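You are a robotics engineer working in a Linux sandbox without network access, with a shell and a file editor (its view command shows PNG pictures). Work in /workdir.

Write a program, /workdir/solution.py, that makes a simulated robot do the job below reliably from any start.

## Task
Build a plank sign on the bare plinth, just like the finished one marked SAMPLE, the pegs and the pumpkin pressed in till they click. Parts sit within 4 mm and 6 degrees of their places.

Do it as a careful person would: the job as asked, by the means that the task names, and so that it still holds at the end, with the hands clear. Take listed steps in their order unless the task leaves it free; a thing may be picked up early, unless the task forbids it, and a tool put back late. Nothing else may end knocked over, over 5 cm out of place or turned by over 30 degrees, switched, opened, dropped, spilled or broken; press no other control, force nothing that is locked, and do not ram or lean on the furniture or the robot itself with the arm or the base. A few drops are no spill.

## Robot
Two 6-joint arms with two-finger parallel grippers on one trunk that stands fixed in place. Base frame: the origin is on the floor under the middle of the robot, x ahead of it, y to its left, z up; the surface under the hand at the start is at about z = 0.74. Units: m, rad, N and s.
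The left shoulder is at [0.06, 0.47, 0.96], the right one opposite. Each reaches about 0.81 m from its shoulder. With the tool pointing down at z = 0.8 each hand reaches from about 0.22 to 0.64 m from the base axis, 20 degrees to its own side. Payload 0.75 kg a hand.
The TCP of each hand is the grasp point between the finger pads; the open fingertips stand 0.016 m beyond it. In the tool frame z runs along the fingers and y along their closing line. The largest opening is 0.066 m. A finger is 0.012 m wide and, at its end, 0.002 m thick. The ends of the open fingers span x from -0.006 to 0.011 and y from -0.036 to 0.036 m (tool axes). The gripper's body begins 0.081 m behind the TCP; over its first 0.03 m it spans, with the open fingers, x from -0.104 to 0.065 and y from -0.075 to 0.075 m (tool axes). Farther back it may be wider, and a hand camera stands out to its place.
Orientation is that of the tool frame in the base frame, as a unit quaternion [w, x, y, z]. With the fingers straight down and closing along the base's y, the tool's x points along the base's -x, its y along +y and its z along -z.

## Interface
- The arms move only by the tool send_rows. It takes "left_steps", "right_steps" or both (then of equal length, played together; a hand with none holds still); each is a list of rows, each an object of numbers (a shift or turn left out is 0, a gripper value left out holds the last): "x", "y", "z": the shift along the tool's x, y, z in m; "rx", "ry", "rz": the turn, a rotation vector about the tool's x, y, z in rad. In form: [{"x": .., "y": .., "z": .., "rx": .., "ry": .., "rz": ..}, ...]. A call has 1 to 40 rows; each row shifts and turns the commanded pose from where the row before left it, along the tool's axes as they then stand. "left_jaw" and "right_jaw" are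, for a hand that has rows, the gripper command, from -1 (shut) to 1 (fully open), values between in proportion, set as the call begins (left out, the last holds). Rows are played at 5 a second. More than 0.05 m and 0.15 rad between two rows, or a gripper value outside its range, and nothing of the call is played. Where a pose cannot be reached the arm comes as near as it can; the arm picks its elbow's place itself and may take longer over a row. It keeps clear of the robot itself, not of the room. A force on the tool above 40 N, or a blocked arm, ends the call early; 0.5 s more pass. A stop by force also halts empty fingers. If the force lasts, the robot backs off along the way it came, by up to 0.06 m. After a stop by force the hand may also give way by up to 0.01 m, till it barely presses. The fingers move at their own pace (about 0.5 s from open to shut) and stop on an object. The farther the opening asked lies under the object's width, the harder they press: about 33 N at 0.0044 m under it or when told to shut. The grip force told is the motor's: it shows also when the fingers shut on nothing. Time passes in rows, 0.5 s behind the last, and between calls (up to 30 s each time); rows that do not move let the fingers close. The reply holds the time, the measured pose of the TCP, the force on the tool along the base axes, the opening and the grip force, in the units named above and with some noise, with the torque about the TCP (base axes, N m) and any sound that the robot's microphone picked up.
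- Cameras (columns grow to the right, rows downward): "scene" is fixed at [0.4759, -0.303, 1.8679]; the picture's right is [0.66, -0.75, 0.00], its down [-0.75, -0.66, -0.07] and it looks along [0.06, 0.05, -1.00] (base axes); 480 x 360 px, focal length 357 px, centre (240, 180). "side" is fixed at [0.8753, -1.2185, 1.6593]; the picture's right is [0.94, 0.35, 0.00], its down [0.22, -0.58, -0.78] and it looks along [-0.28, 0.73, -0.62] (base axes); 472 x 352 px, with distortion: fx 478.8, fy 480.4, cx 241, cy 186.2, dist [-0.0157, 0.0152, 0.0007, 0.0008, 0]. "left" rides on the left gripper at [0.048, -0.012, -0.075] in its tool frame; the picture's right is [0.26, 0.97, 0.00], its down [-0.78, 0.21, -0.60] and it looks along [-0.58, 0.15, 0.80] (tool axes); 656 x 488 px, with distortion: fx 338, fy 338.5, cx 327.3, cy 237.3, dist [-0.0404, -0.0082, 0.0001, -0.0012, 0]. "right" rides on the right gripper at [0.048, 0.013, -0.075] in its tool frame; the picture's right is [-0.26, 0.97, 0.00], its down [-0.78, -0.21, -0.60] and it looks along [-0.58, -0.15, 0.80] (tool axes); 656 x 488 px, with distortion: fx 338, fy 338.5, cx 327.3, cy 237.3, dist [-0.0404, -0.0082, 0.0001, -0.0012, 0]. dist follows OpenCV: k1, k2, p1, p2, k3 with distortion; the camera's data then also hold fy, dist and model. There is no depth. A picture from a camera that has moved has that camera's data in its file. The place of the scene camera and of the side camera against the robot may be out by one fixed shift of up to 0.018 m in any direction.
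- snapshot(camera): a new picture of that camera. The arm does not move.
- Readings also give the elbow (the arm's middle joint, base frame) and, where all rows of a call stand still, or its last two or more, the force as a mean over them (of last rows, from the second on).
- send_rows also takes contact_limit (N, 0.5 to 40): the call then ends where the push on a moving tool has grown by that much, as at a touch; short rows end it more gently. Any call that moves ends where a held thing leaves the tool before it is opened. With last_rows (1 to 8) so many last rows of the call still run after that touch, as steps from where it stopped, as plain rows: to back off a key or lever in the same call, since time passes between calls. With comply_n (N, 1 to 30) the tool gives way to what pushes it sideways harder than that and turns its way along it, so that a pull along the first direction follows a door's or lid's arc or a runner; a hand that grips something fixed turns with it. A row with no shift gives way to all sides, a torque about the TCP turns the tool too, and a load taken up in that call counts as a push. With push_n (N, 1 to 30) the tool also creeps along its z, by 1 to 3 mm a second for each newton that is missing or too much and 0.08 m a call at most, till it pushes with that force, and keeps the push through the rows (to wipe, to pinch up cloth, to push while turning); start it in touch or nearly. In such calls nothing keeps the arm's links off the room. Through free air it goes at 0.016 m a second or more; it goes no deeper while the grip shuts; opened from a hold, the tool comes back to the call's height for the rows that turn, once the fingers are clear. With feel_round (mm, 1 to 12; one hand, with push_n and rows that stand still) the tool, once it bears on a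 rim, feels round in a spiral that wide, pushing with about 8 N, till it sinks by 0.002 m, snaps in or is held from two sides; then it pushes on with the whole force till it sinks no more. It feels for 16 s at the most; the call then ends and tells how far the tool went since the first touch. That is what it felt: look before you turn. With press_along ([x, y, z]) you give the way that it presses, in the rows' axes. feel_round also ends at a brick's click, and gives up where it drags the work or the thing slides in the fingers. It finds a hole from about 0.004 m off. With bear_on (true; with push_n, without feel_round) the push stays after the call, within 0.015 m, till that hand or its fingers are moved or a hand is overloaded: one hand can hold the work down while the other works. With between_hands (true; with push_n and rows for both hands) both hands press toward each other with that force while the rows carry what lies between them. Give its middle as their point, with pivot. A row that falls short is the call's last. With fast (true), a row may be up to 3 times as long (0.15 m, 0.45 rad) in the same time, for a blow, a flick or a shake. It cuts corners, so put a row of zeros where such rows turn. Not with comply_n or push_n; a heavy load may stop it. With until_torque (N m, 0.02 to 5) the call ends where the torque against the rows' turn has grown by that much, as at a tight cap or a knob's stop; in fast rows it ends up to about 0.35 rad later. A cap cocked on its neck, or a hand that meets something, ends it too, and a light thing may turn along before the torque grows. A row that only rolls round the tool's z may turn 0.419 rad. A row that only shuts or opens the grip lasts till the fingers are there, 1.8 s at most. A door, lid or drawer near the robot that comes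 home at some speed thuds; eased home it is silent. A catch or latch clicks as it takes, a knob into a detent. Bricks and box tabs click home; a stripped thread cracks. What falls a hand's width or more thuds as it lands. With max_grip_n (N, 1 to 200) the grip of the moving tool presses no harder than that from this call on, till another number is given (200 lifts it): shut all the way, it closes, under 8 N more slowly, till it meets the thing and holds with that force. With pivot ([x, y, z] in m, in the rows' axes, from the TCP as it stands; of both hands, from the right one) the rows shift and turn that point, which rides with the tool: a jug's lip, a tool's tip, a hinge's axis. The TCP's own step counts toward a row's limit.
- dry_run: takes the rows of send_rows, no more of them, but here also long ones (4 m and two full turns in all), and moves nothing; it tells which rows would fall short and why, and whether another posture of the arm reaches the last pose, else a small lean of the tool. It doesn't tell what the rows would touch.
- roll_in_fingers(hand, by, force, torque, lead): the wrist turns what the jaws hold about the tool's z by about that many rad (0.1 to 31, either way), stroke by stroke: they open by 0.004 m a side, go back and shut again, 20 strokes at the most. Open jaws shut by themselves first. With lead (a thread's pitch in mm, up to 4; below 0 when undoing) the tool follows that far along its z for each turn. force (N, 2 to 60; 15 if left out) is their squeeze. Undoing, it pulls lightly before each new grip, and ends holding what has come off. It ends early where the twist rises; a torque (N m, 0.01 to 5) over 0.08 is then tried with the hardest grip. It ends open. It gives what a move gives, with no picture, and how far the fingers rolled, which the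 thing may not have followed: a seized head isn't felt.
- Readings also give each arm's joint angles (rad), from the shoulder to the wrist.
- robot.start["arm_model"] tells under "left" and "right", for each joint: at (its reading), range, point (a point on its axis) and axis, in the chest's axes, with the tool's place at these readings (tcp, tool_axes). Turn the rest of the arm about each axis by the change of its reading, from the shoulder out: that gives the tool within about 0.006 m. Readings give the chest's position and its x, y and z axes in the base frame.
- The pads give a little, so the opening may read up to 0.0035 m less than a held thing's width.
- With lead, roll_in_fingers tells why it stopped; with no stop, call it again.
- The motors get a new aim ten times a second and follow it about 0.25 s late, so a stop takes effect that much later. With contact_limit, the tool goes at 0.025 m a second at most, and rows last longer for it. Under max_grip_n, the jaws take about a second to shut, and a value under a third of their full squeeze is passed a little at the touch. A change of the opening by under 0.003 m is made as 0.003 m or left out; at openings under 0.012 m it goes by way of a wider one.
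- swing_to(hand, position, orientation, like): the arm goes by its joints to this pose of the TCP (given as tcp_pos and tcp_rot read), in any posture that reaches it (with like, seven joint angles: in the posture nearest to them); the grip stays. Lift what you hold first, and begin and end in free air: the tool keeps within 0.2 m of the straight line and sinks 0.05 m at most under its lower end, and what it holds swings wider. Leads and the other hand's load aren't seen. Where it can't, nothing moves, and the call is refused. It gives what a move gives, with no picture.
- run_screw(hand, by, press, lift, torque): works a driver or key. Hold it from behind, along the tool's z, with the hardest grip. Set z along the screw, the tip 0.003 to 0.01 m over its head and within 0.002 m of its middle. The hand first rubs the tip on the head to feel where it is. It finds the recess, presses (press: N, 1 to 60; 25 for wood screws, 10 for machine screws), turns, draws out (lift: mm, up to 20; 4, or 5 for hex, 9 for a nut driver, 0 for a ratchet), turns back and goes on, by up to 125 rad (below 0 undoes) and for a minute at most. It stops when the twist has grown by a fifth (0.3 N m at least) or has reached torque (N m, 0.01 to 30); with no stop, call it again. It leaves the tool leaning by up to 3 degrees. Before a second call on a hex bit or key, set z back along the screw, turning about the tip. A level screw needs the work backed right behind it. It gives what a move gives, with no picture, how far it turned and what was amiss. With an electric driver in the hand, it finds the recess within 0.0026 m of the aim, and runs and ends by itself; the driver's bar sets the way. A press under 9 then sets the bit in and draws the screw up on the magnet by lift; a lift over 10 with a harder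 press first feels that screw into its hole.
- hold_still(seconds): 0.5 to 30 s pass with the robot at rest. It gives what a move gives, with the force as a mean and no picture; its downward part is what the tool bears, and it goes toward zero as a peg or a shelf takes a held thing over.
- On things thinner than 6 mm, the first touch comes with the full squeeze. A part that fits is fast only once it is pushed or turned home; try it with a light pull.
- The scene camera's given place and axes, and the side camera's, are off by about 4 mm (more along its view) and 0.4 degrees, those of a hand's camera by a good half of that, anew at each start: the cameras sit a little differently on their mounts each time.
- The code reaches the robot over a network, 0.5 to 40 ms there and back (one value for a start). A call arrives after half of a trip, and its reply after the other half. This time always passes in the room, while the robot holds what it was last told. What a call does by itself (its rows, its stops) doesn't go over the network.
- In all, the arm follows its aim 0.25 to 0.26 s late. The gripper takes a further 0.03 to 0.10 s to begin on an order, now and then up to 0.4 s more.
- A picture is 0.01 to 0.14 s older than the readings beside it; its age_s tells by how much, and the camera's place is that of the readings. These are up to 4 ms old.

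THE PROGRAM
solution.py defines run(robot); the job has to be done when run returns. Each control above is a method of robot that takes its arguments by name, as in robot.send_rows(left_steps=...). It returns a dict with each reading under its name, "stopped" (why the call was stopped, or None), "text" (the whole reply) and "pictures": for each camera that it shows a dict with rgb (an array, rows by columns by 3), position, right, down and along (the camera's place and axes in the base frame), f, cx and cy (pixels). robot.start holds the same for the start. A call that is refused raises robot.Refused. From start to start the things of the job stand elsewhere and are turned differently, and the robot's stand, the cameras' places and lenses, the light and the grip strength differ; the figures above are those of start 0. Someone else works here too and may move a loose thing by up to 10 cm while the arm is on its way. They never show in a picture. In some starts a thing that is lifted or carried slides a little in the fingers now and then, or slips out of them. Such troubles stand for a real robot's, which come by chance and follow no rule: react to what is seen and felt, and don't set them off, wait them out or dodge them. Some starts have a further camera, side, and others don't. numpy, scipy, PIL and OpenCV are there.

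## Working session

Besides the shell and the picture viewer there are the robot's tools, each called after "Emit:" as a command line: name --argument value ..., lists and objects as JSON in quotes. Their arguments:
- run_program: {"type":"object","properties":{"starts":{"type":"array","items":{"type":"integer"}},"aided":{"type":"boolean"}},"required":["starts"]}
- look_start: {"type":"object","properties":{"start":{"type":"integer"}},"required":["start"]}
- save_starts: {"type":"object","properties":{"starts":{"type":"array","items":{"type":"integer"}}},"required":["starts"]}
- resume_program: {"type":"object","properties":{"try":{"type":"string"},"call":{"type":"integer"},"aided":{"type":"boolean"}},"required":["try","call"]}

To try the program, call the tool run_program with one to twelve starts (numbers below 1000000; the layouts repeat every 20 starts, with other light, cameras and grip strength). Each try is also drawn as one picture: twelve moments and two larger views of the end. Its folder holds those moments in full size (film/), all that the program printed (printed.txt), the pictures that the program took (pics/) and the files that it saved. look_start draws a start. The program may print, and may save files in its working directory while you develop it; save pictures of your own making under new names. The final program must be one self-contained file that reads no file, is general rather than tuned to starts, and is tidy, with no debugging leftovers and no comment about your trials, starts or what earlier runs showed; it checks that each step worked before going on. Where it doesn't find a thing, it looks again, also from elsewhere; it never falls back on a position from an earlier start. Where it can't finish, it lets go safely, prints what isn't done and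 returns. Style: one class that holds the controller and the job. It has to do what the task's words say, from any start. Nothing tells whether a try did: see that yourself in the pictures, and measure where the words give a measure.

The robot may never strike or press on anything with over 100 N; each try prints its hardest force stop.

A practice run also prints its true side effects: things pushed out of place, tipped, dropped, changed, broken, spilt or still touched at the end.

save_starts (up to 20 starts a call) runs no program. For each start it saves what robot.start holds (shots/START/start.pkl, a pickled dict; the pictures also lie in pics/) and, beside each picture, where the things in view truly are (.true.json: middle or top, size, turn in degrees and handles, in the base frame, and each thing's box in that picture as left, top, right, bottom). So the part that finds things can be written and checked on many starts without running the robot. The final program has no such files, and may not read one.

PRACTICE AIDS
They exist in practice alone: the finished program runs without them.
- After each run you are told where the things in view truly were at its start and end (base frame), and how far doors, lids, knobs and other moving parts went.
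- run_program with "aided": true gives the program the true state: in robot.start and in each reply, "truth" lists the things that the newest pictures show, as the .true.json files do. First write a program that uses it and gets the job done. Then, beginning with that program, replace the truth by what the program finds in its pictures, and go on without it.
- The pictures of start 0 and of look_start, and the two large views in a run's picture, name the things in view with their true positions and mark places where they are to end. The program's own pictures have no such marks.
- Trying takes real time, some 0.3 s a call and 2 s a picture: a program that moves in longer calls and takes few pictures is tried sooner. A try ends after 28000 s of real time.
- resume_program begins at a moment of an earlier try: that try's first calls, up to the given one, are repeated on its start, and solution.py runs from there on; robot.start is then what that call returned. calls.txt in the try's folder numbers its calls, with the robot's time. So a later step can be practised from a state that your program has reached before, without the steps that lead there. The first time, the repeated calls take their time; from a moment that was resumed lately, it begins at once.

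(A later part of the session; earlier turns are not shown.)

```bash
cd /workdir; cat src/f_moving.py src/g_survey.py
```

```text
    # ------------------------------------------------------------ moving

    def solve(self, hand, T):
        """The joint readings that bring the tool truly to T (one pose or many)."""
        arm = self.arms[hand]
        return angles(inv(arm.base.value) @ np.asarray(T) @ inv(arm.slack.value)) - arm.offsets.value

    def take_in(self, reply):
        self.reading = {**self.reading, **reply}
        self.sounds += re.findall("[a-z]+", str(reply.get("heard", "")))
        for hand, arm in self.arms.items():
            self.note(hand, self.read_tool(hand))
            arm.width = max(self.reading[hand + "_width"], 0.0)

    def send(self, hand, aims, jaw=None):
        """Plays joint aims as rows."""
        arm = self.arms[hand]
        extra = {} if jaw is None else {hand + "_jaw": float(np.clip(2 * jaw / OPENING - 1, -1, 1))}
        aims = spaced([arm.sent] + aims, 1.2)
        for first in range(0, len(aims), 40):
            poses = [links(aim)[6] for aim in [arm.sent] + aims[first:first + 40]]
            rows = [dict(zip(("x", "y", "z", "rx", "ry", "rz"), untwist(inv(A) @ B).tolist()))
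                    for A, B in zip(poses, poses[1:])]
            reply = self.robot.send_rows(**{hand + "_steps": rows}, **extra)
            self.take_in(reply)
            arm.sent = aims[first:first + 40][-1]
            if reply["stopped"]:
                arm.aim, arm.sent, arm.anchored = arm.q, arm.q, False
                raise Trouble(f"the {hand} arm was stopped: {reply['stopped']}")
        return reply

    def follow(self, hand, path, pace=1.0, push=None):
        """Moves through joint postures, each joint's aim leading it by its friction.

        A push is a force and its point in the tool's frame; it builds up over the first rows.
        """
        arm, joints = self.arms[hand], np.arange(6)
        aims, last, way, before = [], arm.q, np.full(6, -1), arm.sent - arm.aim
        postures = spaced([arm.q] + list(path), pace)
        for count, q in enumerate(postures + postures[-1:] * (4 - len(postures) if push else 0)):
            moving = np.abs(q - last) > 0.0012
            way, last = np.where(moving, q > last, way), np.where(moving, q, last)
            arm.aim = np.where(moving, q + (friction(q) + arm.lags)[way, joints], arm.aim)
            give, part = np.zeros(6), min(1, (count + 1) / 4) if push else 1
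            if push:
                frames = self.frames(hand, q)
                give = np.r_[push[0], np.cross(move(frames[6], push[1]), push[0])] @ screws(frames) / STIFFNESS
            aims.append(arm.aim + before + part * (give - before))
        reply = self.send(hand, aims + aims[-1:])
        if push is None:
            for joint in joints[way >= 0]:
                arm.lags[way[joint], joint] += 0.6 * np.clip(last - arm.q, -0.02, 0.02)[joint]
        return reply

    def line(self, hand, start, poses, step):
        """The postures that move the tool along straight lines through true poses."""
        points = []
        for A, B in zip([start] + poses, poses):
            count = int((np.abs(untwist(inv(A) @ B)) / ([step] * 3 + [6 * step] * 3)).max()) + 1
            points += [between(A, B, (k + 1) / count) for k in range(count)]
        return self.solve(hand, points)

    def steer(self, hand, poses, step=0.012, push=None):
        path = self.line(hand, self.tool(hand), poses, step)
        if (path < LOWEST - 0.12).any() or (path > HIGHEST + 0.12).any():
            raise Trouble(f"a line is out of the {hand} arm's reach")
        return self.follow(hand, path, push=push)

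    def settle(self, hand, T, point=(0, 0, 0), within=0.0012, lever=0.04, tries=6):
        """Corrects the tool's pose till a point that rides with it is in place; how far off it stays."""
        weight = np.array([1, 1, 0.5, lever, lever, lever])
        for attempt in range(tries + 1):
            frames = self.frames(hand)
            error = weight * np.r_[move(T, point) - move(frames[6], point), untwist(T @ inv(frames[6]))[3:]]
            if attempt == tries or np.linalg.norm(error) < within:
                return np.linalg.norm(error)
            J = adjoint(shift(-move(frames[6], point))) @ screws(frames)
            self.follow(hand, [self.arms[hand].q + fewest_joints(J * weight[:, None], error)])

    def jaws(self, hand, width):
        self.send(hand, [self.arms[hand].sent] * 2, jaw=width)

    def anchor(self, hand):
        """Tells the robot the pose it is to hold, so that later rows start from a known one."""
        arm = self.arms[hand]
        T, m = arm.shoulder @ links(arm.sent)[6], arm.sense
        x, y, z, w = Rotation.from_matrix(T[:3, :3]).as_quat().tolist()
        like = np.insert(arm.sent * (m, 1, 1, m, 1, m), 2, 0).tolist()
        self.take_in(self.robot.swing_to(hand=hand, position=T[:3, 3].tolist(), orientation=[w, x, y, z], like=like))
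        arm.anchored = True

    # ------------------------------------------------------------ keeping clear

    def obstacles(self, but=(), arm=None):
        """The planes of the room, the things that no hand holds, and an arm with its load."""
        placed = self.placed([thing for thing in self.present(but) if thing.parent not in HANDS or thing.parent == arm])
        return planes_of([(ROOM, np.eye(4))] + placed + (self.limbs(arm) if arm else []))

    def room(self, hand, q, planes, width=None, load=None, finger_planes=None):
        """The least spare distance of an arm at q, and of its load (shape, pose in the tool)."""
        limbs = self.limbs(hand, q, width)
        near = planes if finger_planes is None else finger_planes
        gaps = [gap(*limb, near) - 0.002 for limb in limbs[:2]]
        gaps += [gap(*limbs[2], planes) - 0.007, gap(*limbs[3], planes) - 0.012]
        return min(gaps + ([gap(load[0], limbs[2][1] @ load[1], near)] if load else []))

    def route(self, hand, goal, planes):
        """Postures that lead an arm to a goal well clear of all else, or None."""
        arm = self.arms[hand]
        load = arm.held and (arm.held.form, arm.held.value)
        ends = [(self.tool(hand, q)[:3, 3], self.room(hand, q, planes, load=load)) for q in (arm.q, goal)]

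        def clear(a, b):
            postures = spaced([a, b], 0.4)
            for q in (postures[k] for k in self.rng.permutation(len(postures))):
                at = self.tool(hand, q)[:3, 3]
                need = min([0.02] + [spare + 0.1 * np.linalg.norm(at - end) - 0.005 for end, spare in ends])
                if self.room(hand, q, planes, load=load) < need:
                    return False
            return True

        def exits(q):
            """Clear ways out of a posture, each a list that begins with it."""
            T = self.tool(hand, q)
            steps = [[]] + [[U] for U in self.solve(hand, [shift(0, 0, 0.07) @ T, T @ shift(0, 0, -0.06)])]
            steps = [way + [(way or [q])[0] - (0, by, 0, 0, 0, 0)] * (by > 0) for way in steps for by in (0, 0.2, 0.45)]
            return [[q] + way for way in steps
                    if np.isfinite(strain(np.array([q] + way)[1:])).all() and all(map(clear, [q] + way, way))]

        def length(path):
            return np.abs(np.diff(path, axis=0)).max(1).sum()

        if clear(arm.q, goal):
            return [goal]
        trees = exits(arm.q), exits(goal)
        pairs = itertools.product(*trees)
        for attempt in range(300):
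            for out, back in sorted(pairs, key=lambda pair: length(pair[0] + pair[1][::-1]))[:100 if attempt == 0 else 5]:
                if clear(out[-1], back[-1]):
                    return out[1:] + back[::-1]
            side, pairs = attempt % 2, []
            way = trees[side][self.rng.integers(len(trees[side]))]
            q = way[-1] + (self.resting(hand) - way[-1]) * self.rng.uniform(0, 0.5) + self.rng.normal(0, 0.2, 6)
            if np.isfinite(strain(q)) and clear(way[-1], q):
                trees[side].append(way + [q])
                pairs = [(way + [q], other)[::1 - 2 * side] for other in trees[1 - side]]
        return None

    def travel(self, hand, goal):
        """Goes through free air to a posture; the other arm makes way if it has to."""
        other, arm = OTHER[hand], self.arms[hand]
        if np.abs(goal - arm.q).max() < 0.005:
            return
        self.make_way(hand, [goal])
        path = self.route(hand, goal, self.obstacles(arm=other))
        if path is None and self.arms[other].held is None and not self.at_rest(other):
            self.rest(other)
            path = self.route(hand, goal, self.obstacles(arm=other))
        if path is None:
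            raise Trouble(f"no clear way for the {hand} arm")
        self.follow(hand, path, pace=0.8 if arm.held else 1.0)

    def make_way(self, hand, postures):
        """Sends the other arm to rest if it is near any of these postures."""
        other, held = OTHER[hand], self.arms[hand].held
        planes = planes_of(self.limbs(other))
        near = min(self.room(hand, q, planes, load=held and (held.form, held.value)) for q in postures) < 0.02
        if near and self.arms[other].held is None and not self.at_rest(other):
            self.rest(other)

    def resting(self, hand):
        side = np.sign(self.arms[hand].shoulder[1, 3])
        return angles(pointing((0.2, 0.12 * side, 0.15), 0.55 * side))

    def at_rest(self, hand):
        return np.abs(self.arms[hand].q - self.resting(hand)).max() < 0.1

    def rest(self, hand, first=True):
        if not self.at_rest(hand):
            path = self.route(hand, self.resting(hand), self.obstacles(arm=OTHER[hand]))
            if path is None and first:
                self.rest(OTHER[hand], first=False)
                path = self.route(hand, self.resting(hand), self.obstacles(arm=OTHER[hand]))
            if path is None:
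                raise Trouble(f"no clear way to rest for the {hand} arm")
            self.follow(hand, path)
        if not self.arms[hand].anchored:
            self.anchor(hand)

    # ------------------------------------------------------------ choosing views

    def viewpoints(self, hand, target, distances):
        """Postures from which a hand's camera sees a point between its open fingers."""
        arm = self.arms[hand]
        bearing = np.arctan2(*(target - arm.shoulder[:3, 3])[1::-1])
        ray = arm.camera[:3, :3] @ unit([0, -0.25, 1])
        poses = []
        for heading, tilt, roll in itertools.product(np.arange(-3, 4) * 0.5, (-0.3, 0, 0.3, 0.6, 0.9), (0, -1.2, 1.2, 2.4, -2.4)):
            T = pointing(target, bearing + heading, tilt, roll)
            poses += [T @ shift(-arm.camera[:3, 3] - distance * ray) for distance in distances]
        postures = self.solve(hand, poses)
        return postures[strain(postures) < 1]

    def scatter(self, what, other, point=(0, 0, 0)):
        """How unsure a point of a hand or thing is against another thing."""
        T, J = self.locate(what)
        J = (adjoint(shift(-move(T, point))) @ (J - self.locate(other)[1]))[:3]
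        return np.sqrt(np.linalg.eigvalsh(J @ self.cov @ J.T)[-1])

    def best_view(self, hand, things, target, distances, avoid=(), unlike=None, facing=None):
        """The posture whose picture would tell most about these things, or None.

        It keeps off the postures that the other arm is about to take and off the
        line of sight of an earlier view, and may have to face a given side.
        """
        arm, other = self.arms[hand], OTHER[hand]
        planes = self.obstacles(arm=other if self.arms[other].held else None)
        planes = np.vstack([planes] + [grown(planes_of(self.limbs(other, q, OPENING)), 0.012) for q in avoid])
        postures, options = self.viewpoints(hand, target, distances), []
        margin = 0.018 + min(0.04, 2 * self.scatter(hand, self.plinth))
        for q in [arm.q] + list(postures[self.rng.permutation(len(postures))]):
            view = Record(camera=hand, lens=self.lenses[hand], q=q, width=OPENING)
            sight = unit(target - self.eye(view)[0][:3, 3])
            if unlike is not None and sight @ unit(target - self.eye(unlike)[0][:3, 3]) > 0.85:
                continue
            if facing is not None and sight @ facing > -0.45 or self.room(hand, q, planes, OPENING) < margin:
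                continue
            marks = self.outline(view, things, spacing=10)
            if marks is not None:
                gain = np.eye(len(self.cov)) + (marks.across.T * marks.weight) @ marks.across @ self.cov
                effort = 0.7 * np.abs(q - arm.q).max() + 0.5 * (q is not arm.q)
                options.append((np.linalg.slogdet(gain)[1] + 2 * np.log(len(marks.pixels)) - effort, q))
            if len(options) >= 50:
                break
        return max(options, key=lambda option: option[0], default=(0, None))[1]

    def look(self, hand, things, target, distances=(0.17, 0.23, 0.3), **wishes):
        """Takes a picture from the best viewpoint and studies it."""
        q = self.best_view(hand, things, target, distances, **wishes)
        return None if q is None else self.look_from(hand, q)

    def look_from(self, hand, q):
        self.travel(hand, q)
        if self.arms[hand].width < OPENING - 0.004 and self.room(hand, q, self.obstacles(), OPENING) > 0:
            self.jaws(hand, OPENING)
        return self.study(self.snap(hand))

    # ------------------------------------------------------------ finding things

    def middle(self, thing):
        return move(self.where(thing), (thing.form.cloud.min(0) + thing.form.cloud.max(0)) / 2)

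    def nearer_hand(self, place):
        return min(HANDS, key=lambda hand: np.linalg.norm(place - self.arms[hand].shoulder[:3, 3]))

    def overview(self):
        """A scene picture with the arms out of the way."""
        for hand in HANDS:
            if self.arms[hand].held is None:
                self.rest(hand)
        return self.snap("scene")

    def table_top(self, view):
        """A map of the table, as far as a picture shows it."""
        cells = np.stack(np.meshgrid(np.arange(MAP_SIZE[1]), np.arange(MAP_SIZE[0])), -1)
        points = move(inv(self.eye(view)[0]), np.dstack([cells * CELL + MAP_CORNER, np.full(MAP_SIZE, TABLE)]))
        plain = np.linalg.norm(sample(self.tint_of(view), project(view.lens, points)), axis=2) < 0.2
        plain = cv2.erode(np.uint8(plain & in_picture(view.lens, points)), np.ones((3, 3)))
        _, labels, stats, _ = cv2.connectedComponentsWithStats(plain)
        outline = cv2.convexHull(np.int32(cells[labels == 1 + stats[1:, cv2.CC_STAT_AREA].argmax()]))
        return cv2.fillConvexPoly(np.zeros(MAP_SIZE, np.uint8), outline, 1)

    def sweeps(self):
        """Hand pictures of the whole table, for what the scene picture doesn't show."""
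        for x, y in ((0.35, -0.45), (0.6, -0.45), (0.35, -0.15), (0.6, -0.15), (0.35, 0.15), (0.65, 0.25)):
            target = np.array([x, y, TABLE])
            hand = self.nearer_hand(target)
            planes = self.obstacles()
            postures = [q for q in self.viewpoints(hand, target, (0.38,)) if self.room(hand, q, planes) > 0.06]
            if postures and self.arms[hand].held is None:
                yield self.look_from(hand, min(postures, key=strain))

    def search(self, thing, overview):
        """Finds a thing on the table, first in the scene picture and then from nearer by."""
        find = self.find_knob if thing.form.pieces else self.find
        if not any(find(view, thing) for view in itertools.chain([overview], self.sweeps())):
            raise Trouble(f"the {thing.name} is nowhere to be seen")

    def find_knob(self, view, thing, spots=None):
        """Searches a picture for a peg or the pumpkin, and looks at likely places from two sides."""
        thing.known = False
        spots, options = self.free_spots(view, 0.006) if spots is None else spots, []
        for other in self.present():
            if other.form.pieces:
                spots = spots[np.linalg.norm(spots[:, :2] - self.where(other)[:2, 3], axis=1) > other.form.radius + 0.008]
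        for _, T in self.knob_options(view, thing, spots):
            if all(np.linalg.norm(T[:2, 3] - U[:2, 3]) > 0.04 for U in options):
                options.append(T)
        for T in options[:3]:
            hand, around = self.nearer_hand(T[:3, 3]), []
            self.put(thing, T, (0.01, 0.01, 0.005, 0.5, 0.5, 0.5))
            for _ in range(2):
                q = self.best_view(hand, [thing], T[:3, 3], (0.2, 0.26), unlike=around[-1] if around else None)
                if q is not None:
                    thing.known = False
                    around.append(self.look_from(hand, q))
                    thing.known = True
            spots, thing.known = self.spots_near(thing, 0.042), False
            if around and self.fit_knob(around, thing, spots):
                return True
            thing.known = False
        return False

    def confirm(self, thing, hand=None, views=1):
        """Looks at a thing till it has fitted so many pictures; the last of them, or None."""
        view, hand = None, hand or self.nearer_hand(self.middle(thing))
        for _ in range(views + 1):
            view = self.look(hand, self.family(thing), self.middle(thing), unlike=view)
            views -= bool(view and thing.fits)
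            if not views:
                return view
        return None

    def survey(self):
        """Finds all things, learns the arms' errors and reads the sample."""
        first = [self.view_of(hand, self.lenses[hand]) for hand in HANDS]
        for hand in HANDS:
            self.follow(hand, [self.resting(hand)])
        overview = self.overview()
        self.table = self.table_top(overview)
        large = (self.sample, self.post_rack, self.plank_rack, self.plinth, self.rail)
        missing = [thing for thing in large if not self.find(overview, thing)]
        for view in first:
            self.study(view)
        for thing in missing:
            self.search(thing, overview)
        if self.where(self.plank_rack)[0, 1] < 0:
            self.rename(self.plank_rack, turn(np.pi * Z))
        for hand, rack in zip(HANDS, (self.plank_rack, self.post_rack)):
            view = None
            for thing in (rack, self.plinth, rack, self.rail):
                view = self.look(hand, self.present(but=[self.sample]), self.middle(thing), (0.28, 0.35), unlike=view)
            if hand == "left":
                self.sort_planks()
                self.rest(hand)
        for post in self.posts:
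            self.find_groove(post)
        self.study(overview)
        for thing in [self.pumpkin] + self.pegs:
            self.search(thing, overview)

    def find_groove(self, post):
        view, top = None, move(self.where(post), (POST_TOP - 0.02) * Z)
        for _ in range(4):
            view = self.look(self.nearer_hand(top), [post], top, (0.17, 0.22), unlike=view)
            if view and post.fits and self.read_groove(view, post):
                return
        raise Trouble("a post's groove can't be made out")

    def paint(self, view, T):
        """The ground colour of the front of a plank at T, or None if too little of it shows."""
        C = self.eye(view)[0]
        points = move(T, list(itertools.product(np.linspace(-0.08, 0.08, 33), [-0.0052], np.linspace(0.01, 0.032, 6))))
        points = points[in_picture(view.lens, move(inv(C), points)) & ~hidden(C[:3, 3], points, self.blinds(view))]
        if len(points) < 50 or unit(C[:3, 3] - T[:3, 3]) @ T[:3, 1] > -0.25:
            return None
        seen = tints(sample(view.rgb, project(view.lens, move(inv(C), points))))
        likes = (np.linalg.norm(seen[:, None] - seen, axis=2) < 0.15).sum(1)
        return seen[likes.argmax()]

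    def paints(self, thing, slots):
        """The ground colours of planks at these places in a thing, from as many views as it takes."""
        found = [None] * len(slots)
        for _ in range(4):
            T = self.where(thing)
            target = move(T, np.mean([slot[:3, 3] for slot, paint in zip(slots, found) if paint is None], 0) + 0.018 * Z)
            hand = self.nearer_hand(target)
            q = self.best_view(hand, self.family(thing), target, (0.28, 0.36, 0.44), facing=-T[:3, 1])
            if q is None:
                break
            view = self.look_from(hand, q)
            if thing is self.sample:
                thing.fits = self.try_fit(view, [thing], NUDGE / 2)
            for k, slot in enumerate(slots):
                if thing.fits and found[k] is None:
                    found[k] = self.paint(view, self.where(thing) @ slot)
            if all(paint is not None for paint in found):
                return np.array(found)
        raise Trouble(f"the colours on the {thing.name} can't be made out")

    def sort_planks(self):
        """Puts the planks in the order of the sample's, from the bottom up."""
        wanted = self.paints(self.sample, [plank_place(k) for k in range(PLANKS)])
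        racked = self.paints(self.plank_rack, [plank.value for plank in self.planks])
        apart = (wanted - wanted.mean(0))[:, None] - (racked - racked.mean(0))
        self.planks = [self.planks[k] for k in linear_sum_assignment((apart ** 2).sum(2))[1]]
```

```bash
cd /workdir; cat src/h_planning.py src/j_job.py
```

```text
    # ------------------------------------------------------------ planning

    def task(self, thing, site=None):
        """The poses in the sign that a part may take, with the plinth where it is or at a site.

        The part begins to go in from `rise` over its goal, and is let go `sink` over it at most.
        """
        site, rise, sink = self.where(self.plinth) if site is None else site, 0.012, 0
        if thing.form is POST:
            places, rise = [SOCKETS[[post is thing for post in self.posts].index(True)]], rise + TENON
        elif thing.form is PLANK:
            level = [plank is thing for plank in self.planks].index(True)
            places, depth = [plank_place(level)], POST_TOP - level * PLANK_HIGH
            rise, sink = depth + 0.016, max(0, depth - 0.05)
        elif thing.form is RAIL:
            places = [shift(0, SOCKET_Y, RAIL_Z) @ turn(np.pi * axis) for axis in (0 * X, X, Y, Z)]
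        else:
            holes = [(x, SOCKET_Y, RAIL_Z + RAIL_HALF) for x in (-PEG_X, PEG_X)]
            holes = holes if thing.form is PEG else [(*PUMPKIN_AT, PLINTH_TOP)]
            places = [shift(hole + thing.form.half_height * Z) @ turn(roll * Z) for hole in holes for roll in degrees(180, 15)[1:]]
            rise -= thing.form.tip + thing.form.half_height
        taken = [(inv(self.where(self.plinth)) @ self.where(other))[:3, 3]
                 for other in self.things if other.seated and other.form is thing.form and other is not thing]
        places = [T for T in places if all(np.linalg.norm(T[:3, 3] - at) > 0.02 for at in taken)]
        return Record(goals=site @ np.array(places), rise=rise, sink=sink, extra=0.0)

    def effort(self, hand, poses, rise, sink=0):
        """How awkward it is to reach tool poses, to back off from them and to rise above them."""
        at, backed, above = (strain(self.solve(hand, T)) for T in (
            shift(0, 0, sink) @ poses, shift(0, 0, sink) @ poses @ shift(0, 0, -0.04), shift(0, 0, rise) @ poses))
        return at + above / 2 + np.minimum(backed, 1e6) / 4

    def fits_in(self, hand, thing, hold, T, rise, planes, own):
        """Whether the hand has room to take or leave a thing at tool pose T, and to lift it."""
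        width, everything = min(OPENING, hold.width + SPARE), np.vstack([planes, own])
        checks = ((T, width, everything), (T @ hold.back, width, everything),
                  (shift(0, 0, rise / 2) @ T, hold.width, planes), (shift(0, 0, rise) @ T, hold.width, planes))
        return all(self.room(hand, self.solve(hand, U), near, opening, finger_planes=planes) > 0
                   for U, opening, near in checks)

    def lift_of(self, thing):
        return 0.055 if thing.form.pieces else 0.04

    def plan(self, thing, task):
        """The best hand and grasp for moving a thing to one of a task's goals, or None."""
        start, options = self.where(thing), []
        planes, lift = self.obstacles(but=[thing]), self.lift_of(thing)
        for hand, hold in itertools.product(HANDS, grasps(thing.form)):
            ways, costs = approaches(thing.form, hold)
            takes = hold.cost + costs + self.effort(hand, start @ ways, lift)
            if takes.min() < HOPELESS:
                gives = task.extra + self.effort(hand, task.goals @ hold.T, task.rise, task.sink)
                options.append((takes.min() + gives.min(), hand, hold, ways, takes))
        best = Record(cost=HOPELESS)
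        for bound, hand, hold, ways, takes in sorted(options, key=lambda option: option[0]):
            if bound > best.cost - 0.05:
                break
            take = next((k for k in np.argsort(takes)[:12] if takes[k] - takes.min() + bound < best.cost and self.fits_in(
                hand, thing, hold, start @ ways[k], lift, planes, planes_of([(thing.form, start)]))), None)
            if take is not None:
                cost, goal = self.choose_goal(hand, thing, hold, task, planes, best.cost - takes[take])
                if cost + takes[take] < best.cost:
                    best = Record(cost=cost + takes[take], thing=thing, hand=hand, hold=hold, way=ways[take],
                                  task=task, poses=[goal, shift(0, 0, task.rise) @ goal])
        return best if best.cost < HOPELESS else None

    def choose_goal(self, hand, thing, hold, task, planes, limit=HOPELESS):
        """The cost and the pose of the easiest goal at which a hand with this grasp has room."""
        costs = task.extra + self.effort(hand, task.goals @ hold.T, task.rise, task.sink)
        for k in np.argsort(costs)[:25]:
            T = shift(0, 0, task.sink) @ task.goals[k]
            if costs[k] < limit and self.fits_in(hand, thing, hold, T @ hold.T, task.rise - task.sink, planes,
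                                                 planes_of([(thing.form, T)])):
                return costs[k], task.goals[k]
        return np.inf, None

    @staticmethod
    def clearance(placed, form, rest, states, table=1):
        """How far a thing that rests at each (x, y, yaw) is, seen from above, from all that is placed."""
        def cell(points):
            return (points[..., :2] - MAP_CORNER) / CELL

        free = np.ones(MAP_SIZE, np.uint8) * table
        for other, T in placed:
            cv2.fillConvexPoly(free, cv2.convexHull(np.int32(cell(move(T, other.cloud)) + 0.5)), 0)
        distance = np.minimum(cv2.distanceTransform(free, cv2.DIST_L2, 5), 100) * np.float32(CELL)
        points = move(rest, form.cloud)[:, :2]
        points = points[np.unique(np.round(points / 0.02), axis=0, return_index=True)[1]]
        corners = move(rest, np.vstack([body.points for body in form.solids]))[:, :2]
        points = np.vstack([points, corners[ConvexHull(corners).vertices]]) @ (1, 1j)
        at = np.exp(1j * states[:, 2:]) * points + states[:, :1] + 1j * states[:, 1:2]
        return sample(distance, cell(np.stack([at.real, at.imag], -1))).min(1)

    def fixed(self):
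        return self.placed([self.post_rack, self.plank_rack, self.sample]) + [(PLATFORM, np.eye(4))]

    def loose(self):
        return [thing for thing in self.present() if not thing.seated and thing.parent is None
                and not among(thing, (self.post_rack, self.plank_rack, self.sample, self.plinth))]

    def ease(self, things, places, sites):
        """What it takes, obstacles apart, to bring each of some like parts to each place at each site."""
        chance = np.full((len(things), len(places), len(sites)), 1e-30)
        starts = np.array([self.where(thing) for thing in things])[:, None]
        for hand, hold in itertools.product(HANDS, grasps(things[0].form)):
            ways, costs = approaches(things[0].form, hold)
            takes = (hold.cost + costs + self.effort(hand, starts @ ways, 0.04)).min(1)
            if takes.min() < 4:
                gives = 1.7 * strain(self.solve(hand, sites @ (np.array(places) @ hold.T)[:, None]))
                chance += np.exp(-(takes[:, None, None] + gives) / 0.3)
        return -0.3 * np.log(chance)

    def site_costs(self, states):
        """How ill each (x, y, yaw) of the plinth suits the building."""
        sites = np.array([flat(*state) for state in states])
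        posts = self.ease(self.posts, [shift(0, 0, 0.03) @ T for T in SOCKETS], sites)
        planks = self.ease(self.planks, [shift(0, SOCKET_Y, RAIL_Z + 0.012)], sites)
        beside = self.clearance(self.placed(self.planks + self.posts), BOARD, np.eye(4), states)
        posts = np.minimum(posts[0, 0] + posts[1, 1], posts[0, 1] + posts[1, 0])
        return 0.4 * (posts + planks.sum((0, 1)) / 2 + np.exp((0.085 - beside) / 0.02))

    def plinth_way(self):
        """Poses that lead the plinth over the table to a good site, clear of racks and the sample."""
        T = self.where(self.plinth)
        axes = [now + step * np.arange(np.ceil((low - now) / step), np.floor((high - now) / step) + 1)
                for now, step, low, high in ((T[0, 3], 0.015, 0.23, 0.8), (T[1, 3], 0.015, -0.42, 0.42))]
        axes.append(yaw_of(T) + np.radians(7.5) * np.arange(-16, 17))
        grid = np.stack(np.meshgrid(*axes, indexing="ij"), -1)
        states = grid.reshape(-1, 3)
        first = np.linalg.norm(states - (*T[:2, 3], yaw_of(T)), axis=1).argmin()
        hard = self.clearance(self.fixed(), PLINTH, np.eye(4), states)
        toll = 1 + 6 * np.exp(-hard / 0.012) + np.where(hard < min(0.009, hard[first] - 0.002), 1e3, 0)
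        for thing in self.loose():
            toll += 0.6 * (self.clearance(self.placed([thing]), PLINTH, np.eye(4), states) < 0.02)
        index, moves, size = np.arange(len(states)).reshape(grid.shape[:3]), [], grid.shape[:3]
        for step in list(itertools.product((-1, 0, 1), repeat=3))[14:]:
            a, b = (index[tuple(slice(max(0, way * k), n + min(0, way * k)) for k, n in zip(step, size))].ravel()
                    for way in (1, -1))
            moves.append((a, b, np.linalg.norm(np.multiply(step, (0.015, 0.015, 0.022))) * (toll[a] + toll[b]) / 2))
        a, b, length = map(np.concatenate, zip(*moves))
        cost, before = dijkstra(csr_matrix((length, (a, b)), (len(states),) * 2), False, first, True)
        ends = np.flatnonzero((cost < 5) & (states[:, 0] < 0.52) & (np.abs(states[:, 1]) < 0.25) & (index.ravel() % 2 == 0))
        ends = np.r_[first, ends]
        cost = cost[ends] + self.site_costs(states[ends]) + 0.3 * np.exp(-hard[ends] / 0.012) + 0.25 * (ends != first)
        way = [ends[cost.argmin()]]
        while way[-1] != first:
            way.append(before[way[-1]])
        way = states[way[::-1]]
        way[1:-1] = (way[:-2] + way[1:-1] + way[2:]) / 3
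        return [flat(*state) for state in way]

    def plan_drag(self, way):
        """The hand and grasp that take the plinth farthest along its way, or None."""
        options, planes = [], self.obstacles(but=[self.plinth])
        for hand, hold in itertools.product(HANDS, grasps(PLINTH)):
            for T, cost in zip(*approaches(PLINTH, hold)):
                efforts = self.effort(hand, np.array(way) @ T, 0.0)
                count = np.argmin(np.r_[efforts < 4, False])
                if count > 1:
                    options.append((hold.cost + cost + efforts[:count].max() / 2, count, hand, hold, T))

        def worth(option):
            return option[0] + 3 * (1 - option[1] / len(way)) + (option[1] < len(way))

        best = None
        for cost, count, hand, hold, T in sorted(options, key=worth)[:60]:
            if best and worth((cost, count)) >= worth(best):
                break
            if self.fits_in(hand, self.plinth, hold, way[0] @ T, 0.0, planes, planes_of([(PLINTH, way[0])])):
                clear = [self.room(hand, self.solve(hand, U @ T), planes, hold.width + SPARE) > 0.003 for U in way[:count]]
                option = cost, np.argmin(clear + [False]), hand, hold, T
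                if option[1] > 1 and (best is None or worth(option) < worth(best)):
                    best = option
        return best and Record(thing=self.plinth, poses=way[1:best[1]], hand=best[2], hold=best[3], way=best[4])

    def plan_parking(self, thing, way):
        """A move of a part to a free place, off the plinth's way, from where it can go into the sign."""
        rest = rests(thing.form)[0]
        states = np.array(list(itertools.product(np.arange(0.24, 0.66, 0.03), np.arange(-0.66, 0.67, 0.03), degrees(180, 30)[1:])))
        others = self.placed([other for other in self.loose() if other is not thing]) + [(PLINTH, T) for T in way]
        room = self.clearance(self.fixed() + others, thing.form, rest, states, self.table)
        tall = self.clearance([(BOARD, way[-1])] + self.placed([post for post in self.posts if not post.seated]),
                              thing.form, rest, states)
        keep = (room > 0.022) & (tall > 0.06)
        places = np.array([flat(*state) @ rest for state in states[keep]])
        onward, task = np.full(len(places), np.inf), self.task(thing, way[-1])
        for hand, hold in itertools.product(HANDS, grasps(thing.form)):
            final = hold.cost + self.effort(hand, task.goals @ hold.T, task.rise).min()
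            for T in [hold.T, turn(np.pi * Z) @ hold.T][:1 + bool(thing.form.pieces)]:
                if final < 4 and (rest @ T)[2, 2] < -0.6:
                    onward = np.minimum(onward, final + self.effort(hand, places @ T, self.lift_of(thing)))
        extra = onward + 2 * np.exp(-room[keep] / 0.025) + 4 * np.exp(-tall[keep] / 0.05)
        extra += np.linalg.norm(places[:, :2, 3] - self.where(thing)[:2, 3], axis=1)
        best = np.argsort(extra)[:1500]
        twins = [np.eye(4), turn(np.pi * (Z if thing.form.pieces else X))]
        goals = np.vstack([places[best] @ twin for twin in twins])
        return self.plan(thing, Record(goals=goals, rise=0.04, sink=0, extra=np.tile(extra[best], 2)))

    # ------------------------------------------------------------ the job

    def draw_near(self):
        """Clears a way and pulls the plinth to where both hands can work on it."""
        for _ in range(5):
            way = self.plinth_way()
            states = np.array([(*T[:2, 3], yaw_of(T)) for T in way])
            for thing in sorted(self.loose(), key=lambda thing: not thing.form.pieces):
                if len(way) > 1 and self.clearance(self.placed([thing]), PLINTH, np.eye(4), states).min() < 0.015:
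                    self.park(thing, way)
            if len(way) == 1:
                return
            self.drag(way)

    def mount(self, thing):
        """Fetches a part and sets it into the sign."""
        for _ in range(2):
            plan = self.plan(thing, self.task(thing))
            if plan and plan.cost < 3.5 or thing.parent is not None:
                break
            self.park(thing, [self.where(self.plinth)])
        if plan is None:
            raise Trouble(f"no hand can set the {thing.name} in")
        self.pick(plan)
        goal = self.hover(thing, plan.task)
        seat = {"post": self.seat_post, "plank": self.seat_plank, "rail": self.seat_rail}.get(thing.name, self.seat_knob)
        seat(thing, goal)
        thing.seated = True
        self.study(self.snap(OTHER[plan.hand]))

    def order_posts(self):
        """Gives each post the socket that suits it; the posts, the one that goes farther first."""
        def cost(posts):
            self.posts = posts
            plans = [self.plan(post, self.task(post)) for post in posts]
            return sum(plan.cost if plan else HOPELESS for plan in plans)

        self.posts = min(self.posts[:], self.posts[::-1], key=cost)
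        shoulder = self.arms[self.nearer_hand(self.middle(self.post_rack))].shoulder
        return sorted(self.posts, key=lambda post: -np.linalg.norm((self.task(post).goals[0] - shoulder)[:3, 3]))

    def build(self):
        self.survey()
        self.draw_near()
        for thing in [self.pumpkin] + self.order_posts() + self.planks + [self.rail] + self.pegs:
            self.mount(thing)
        for hand in HANDS:
            self.rest(hand)
```

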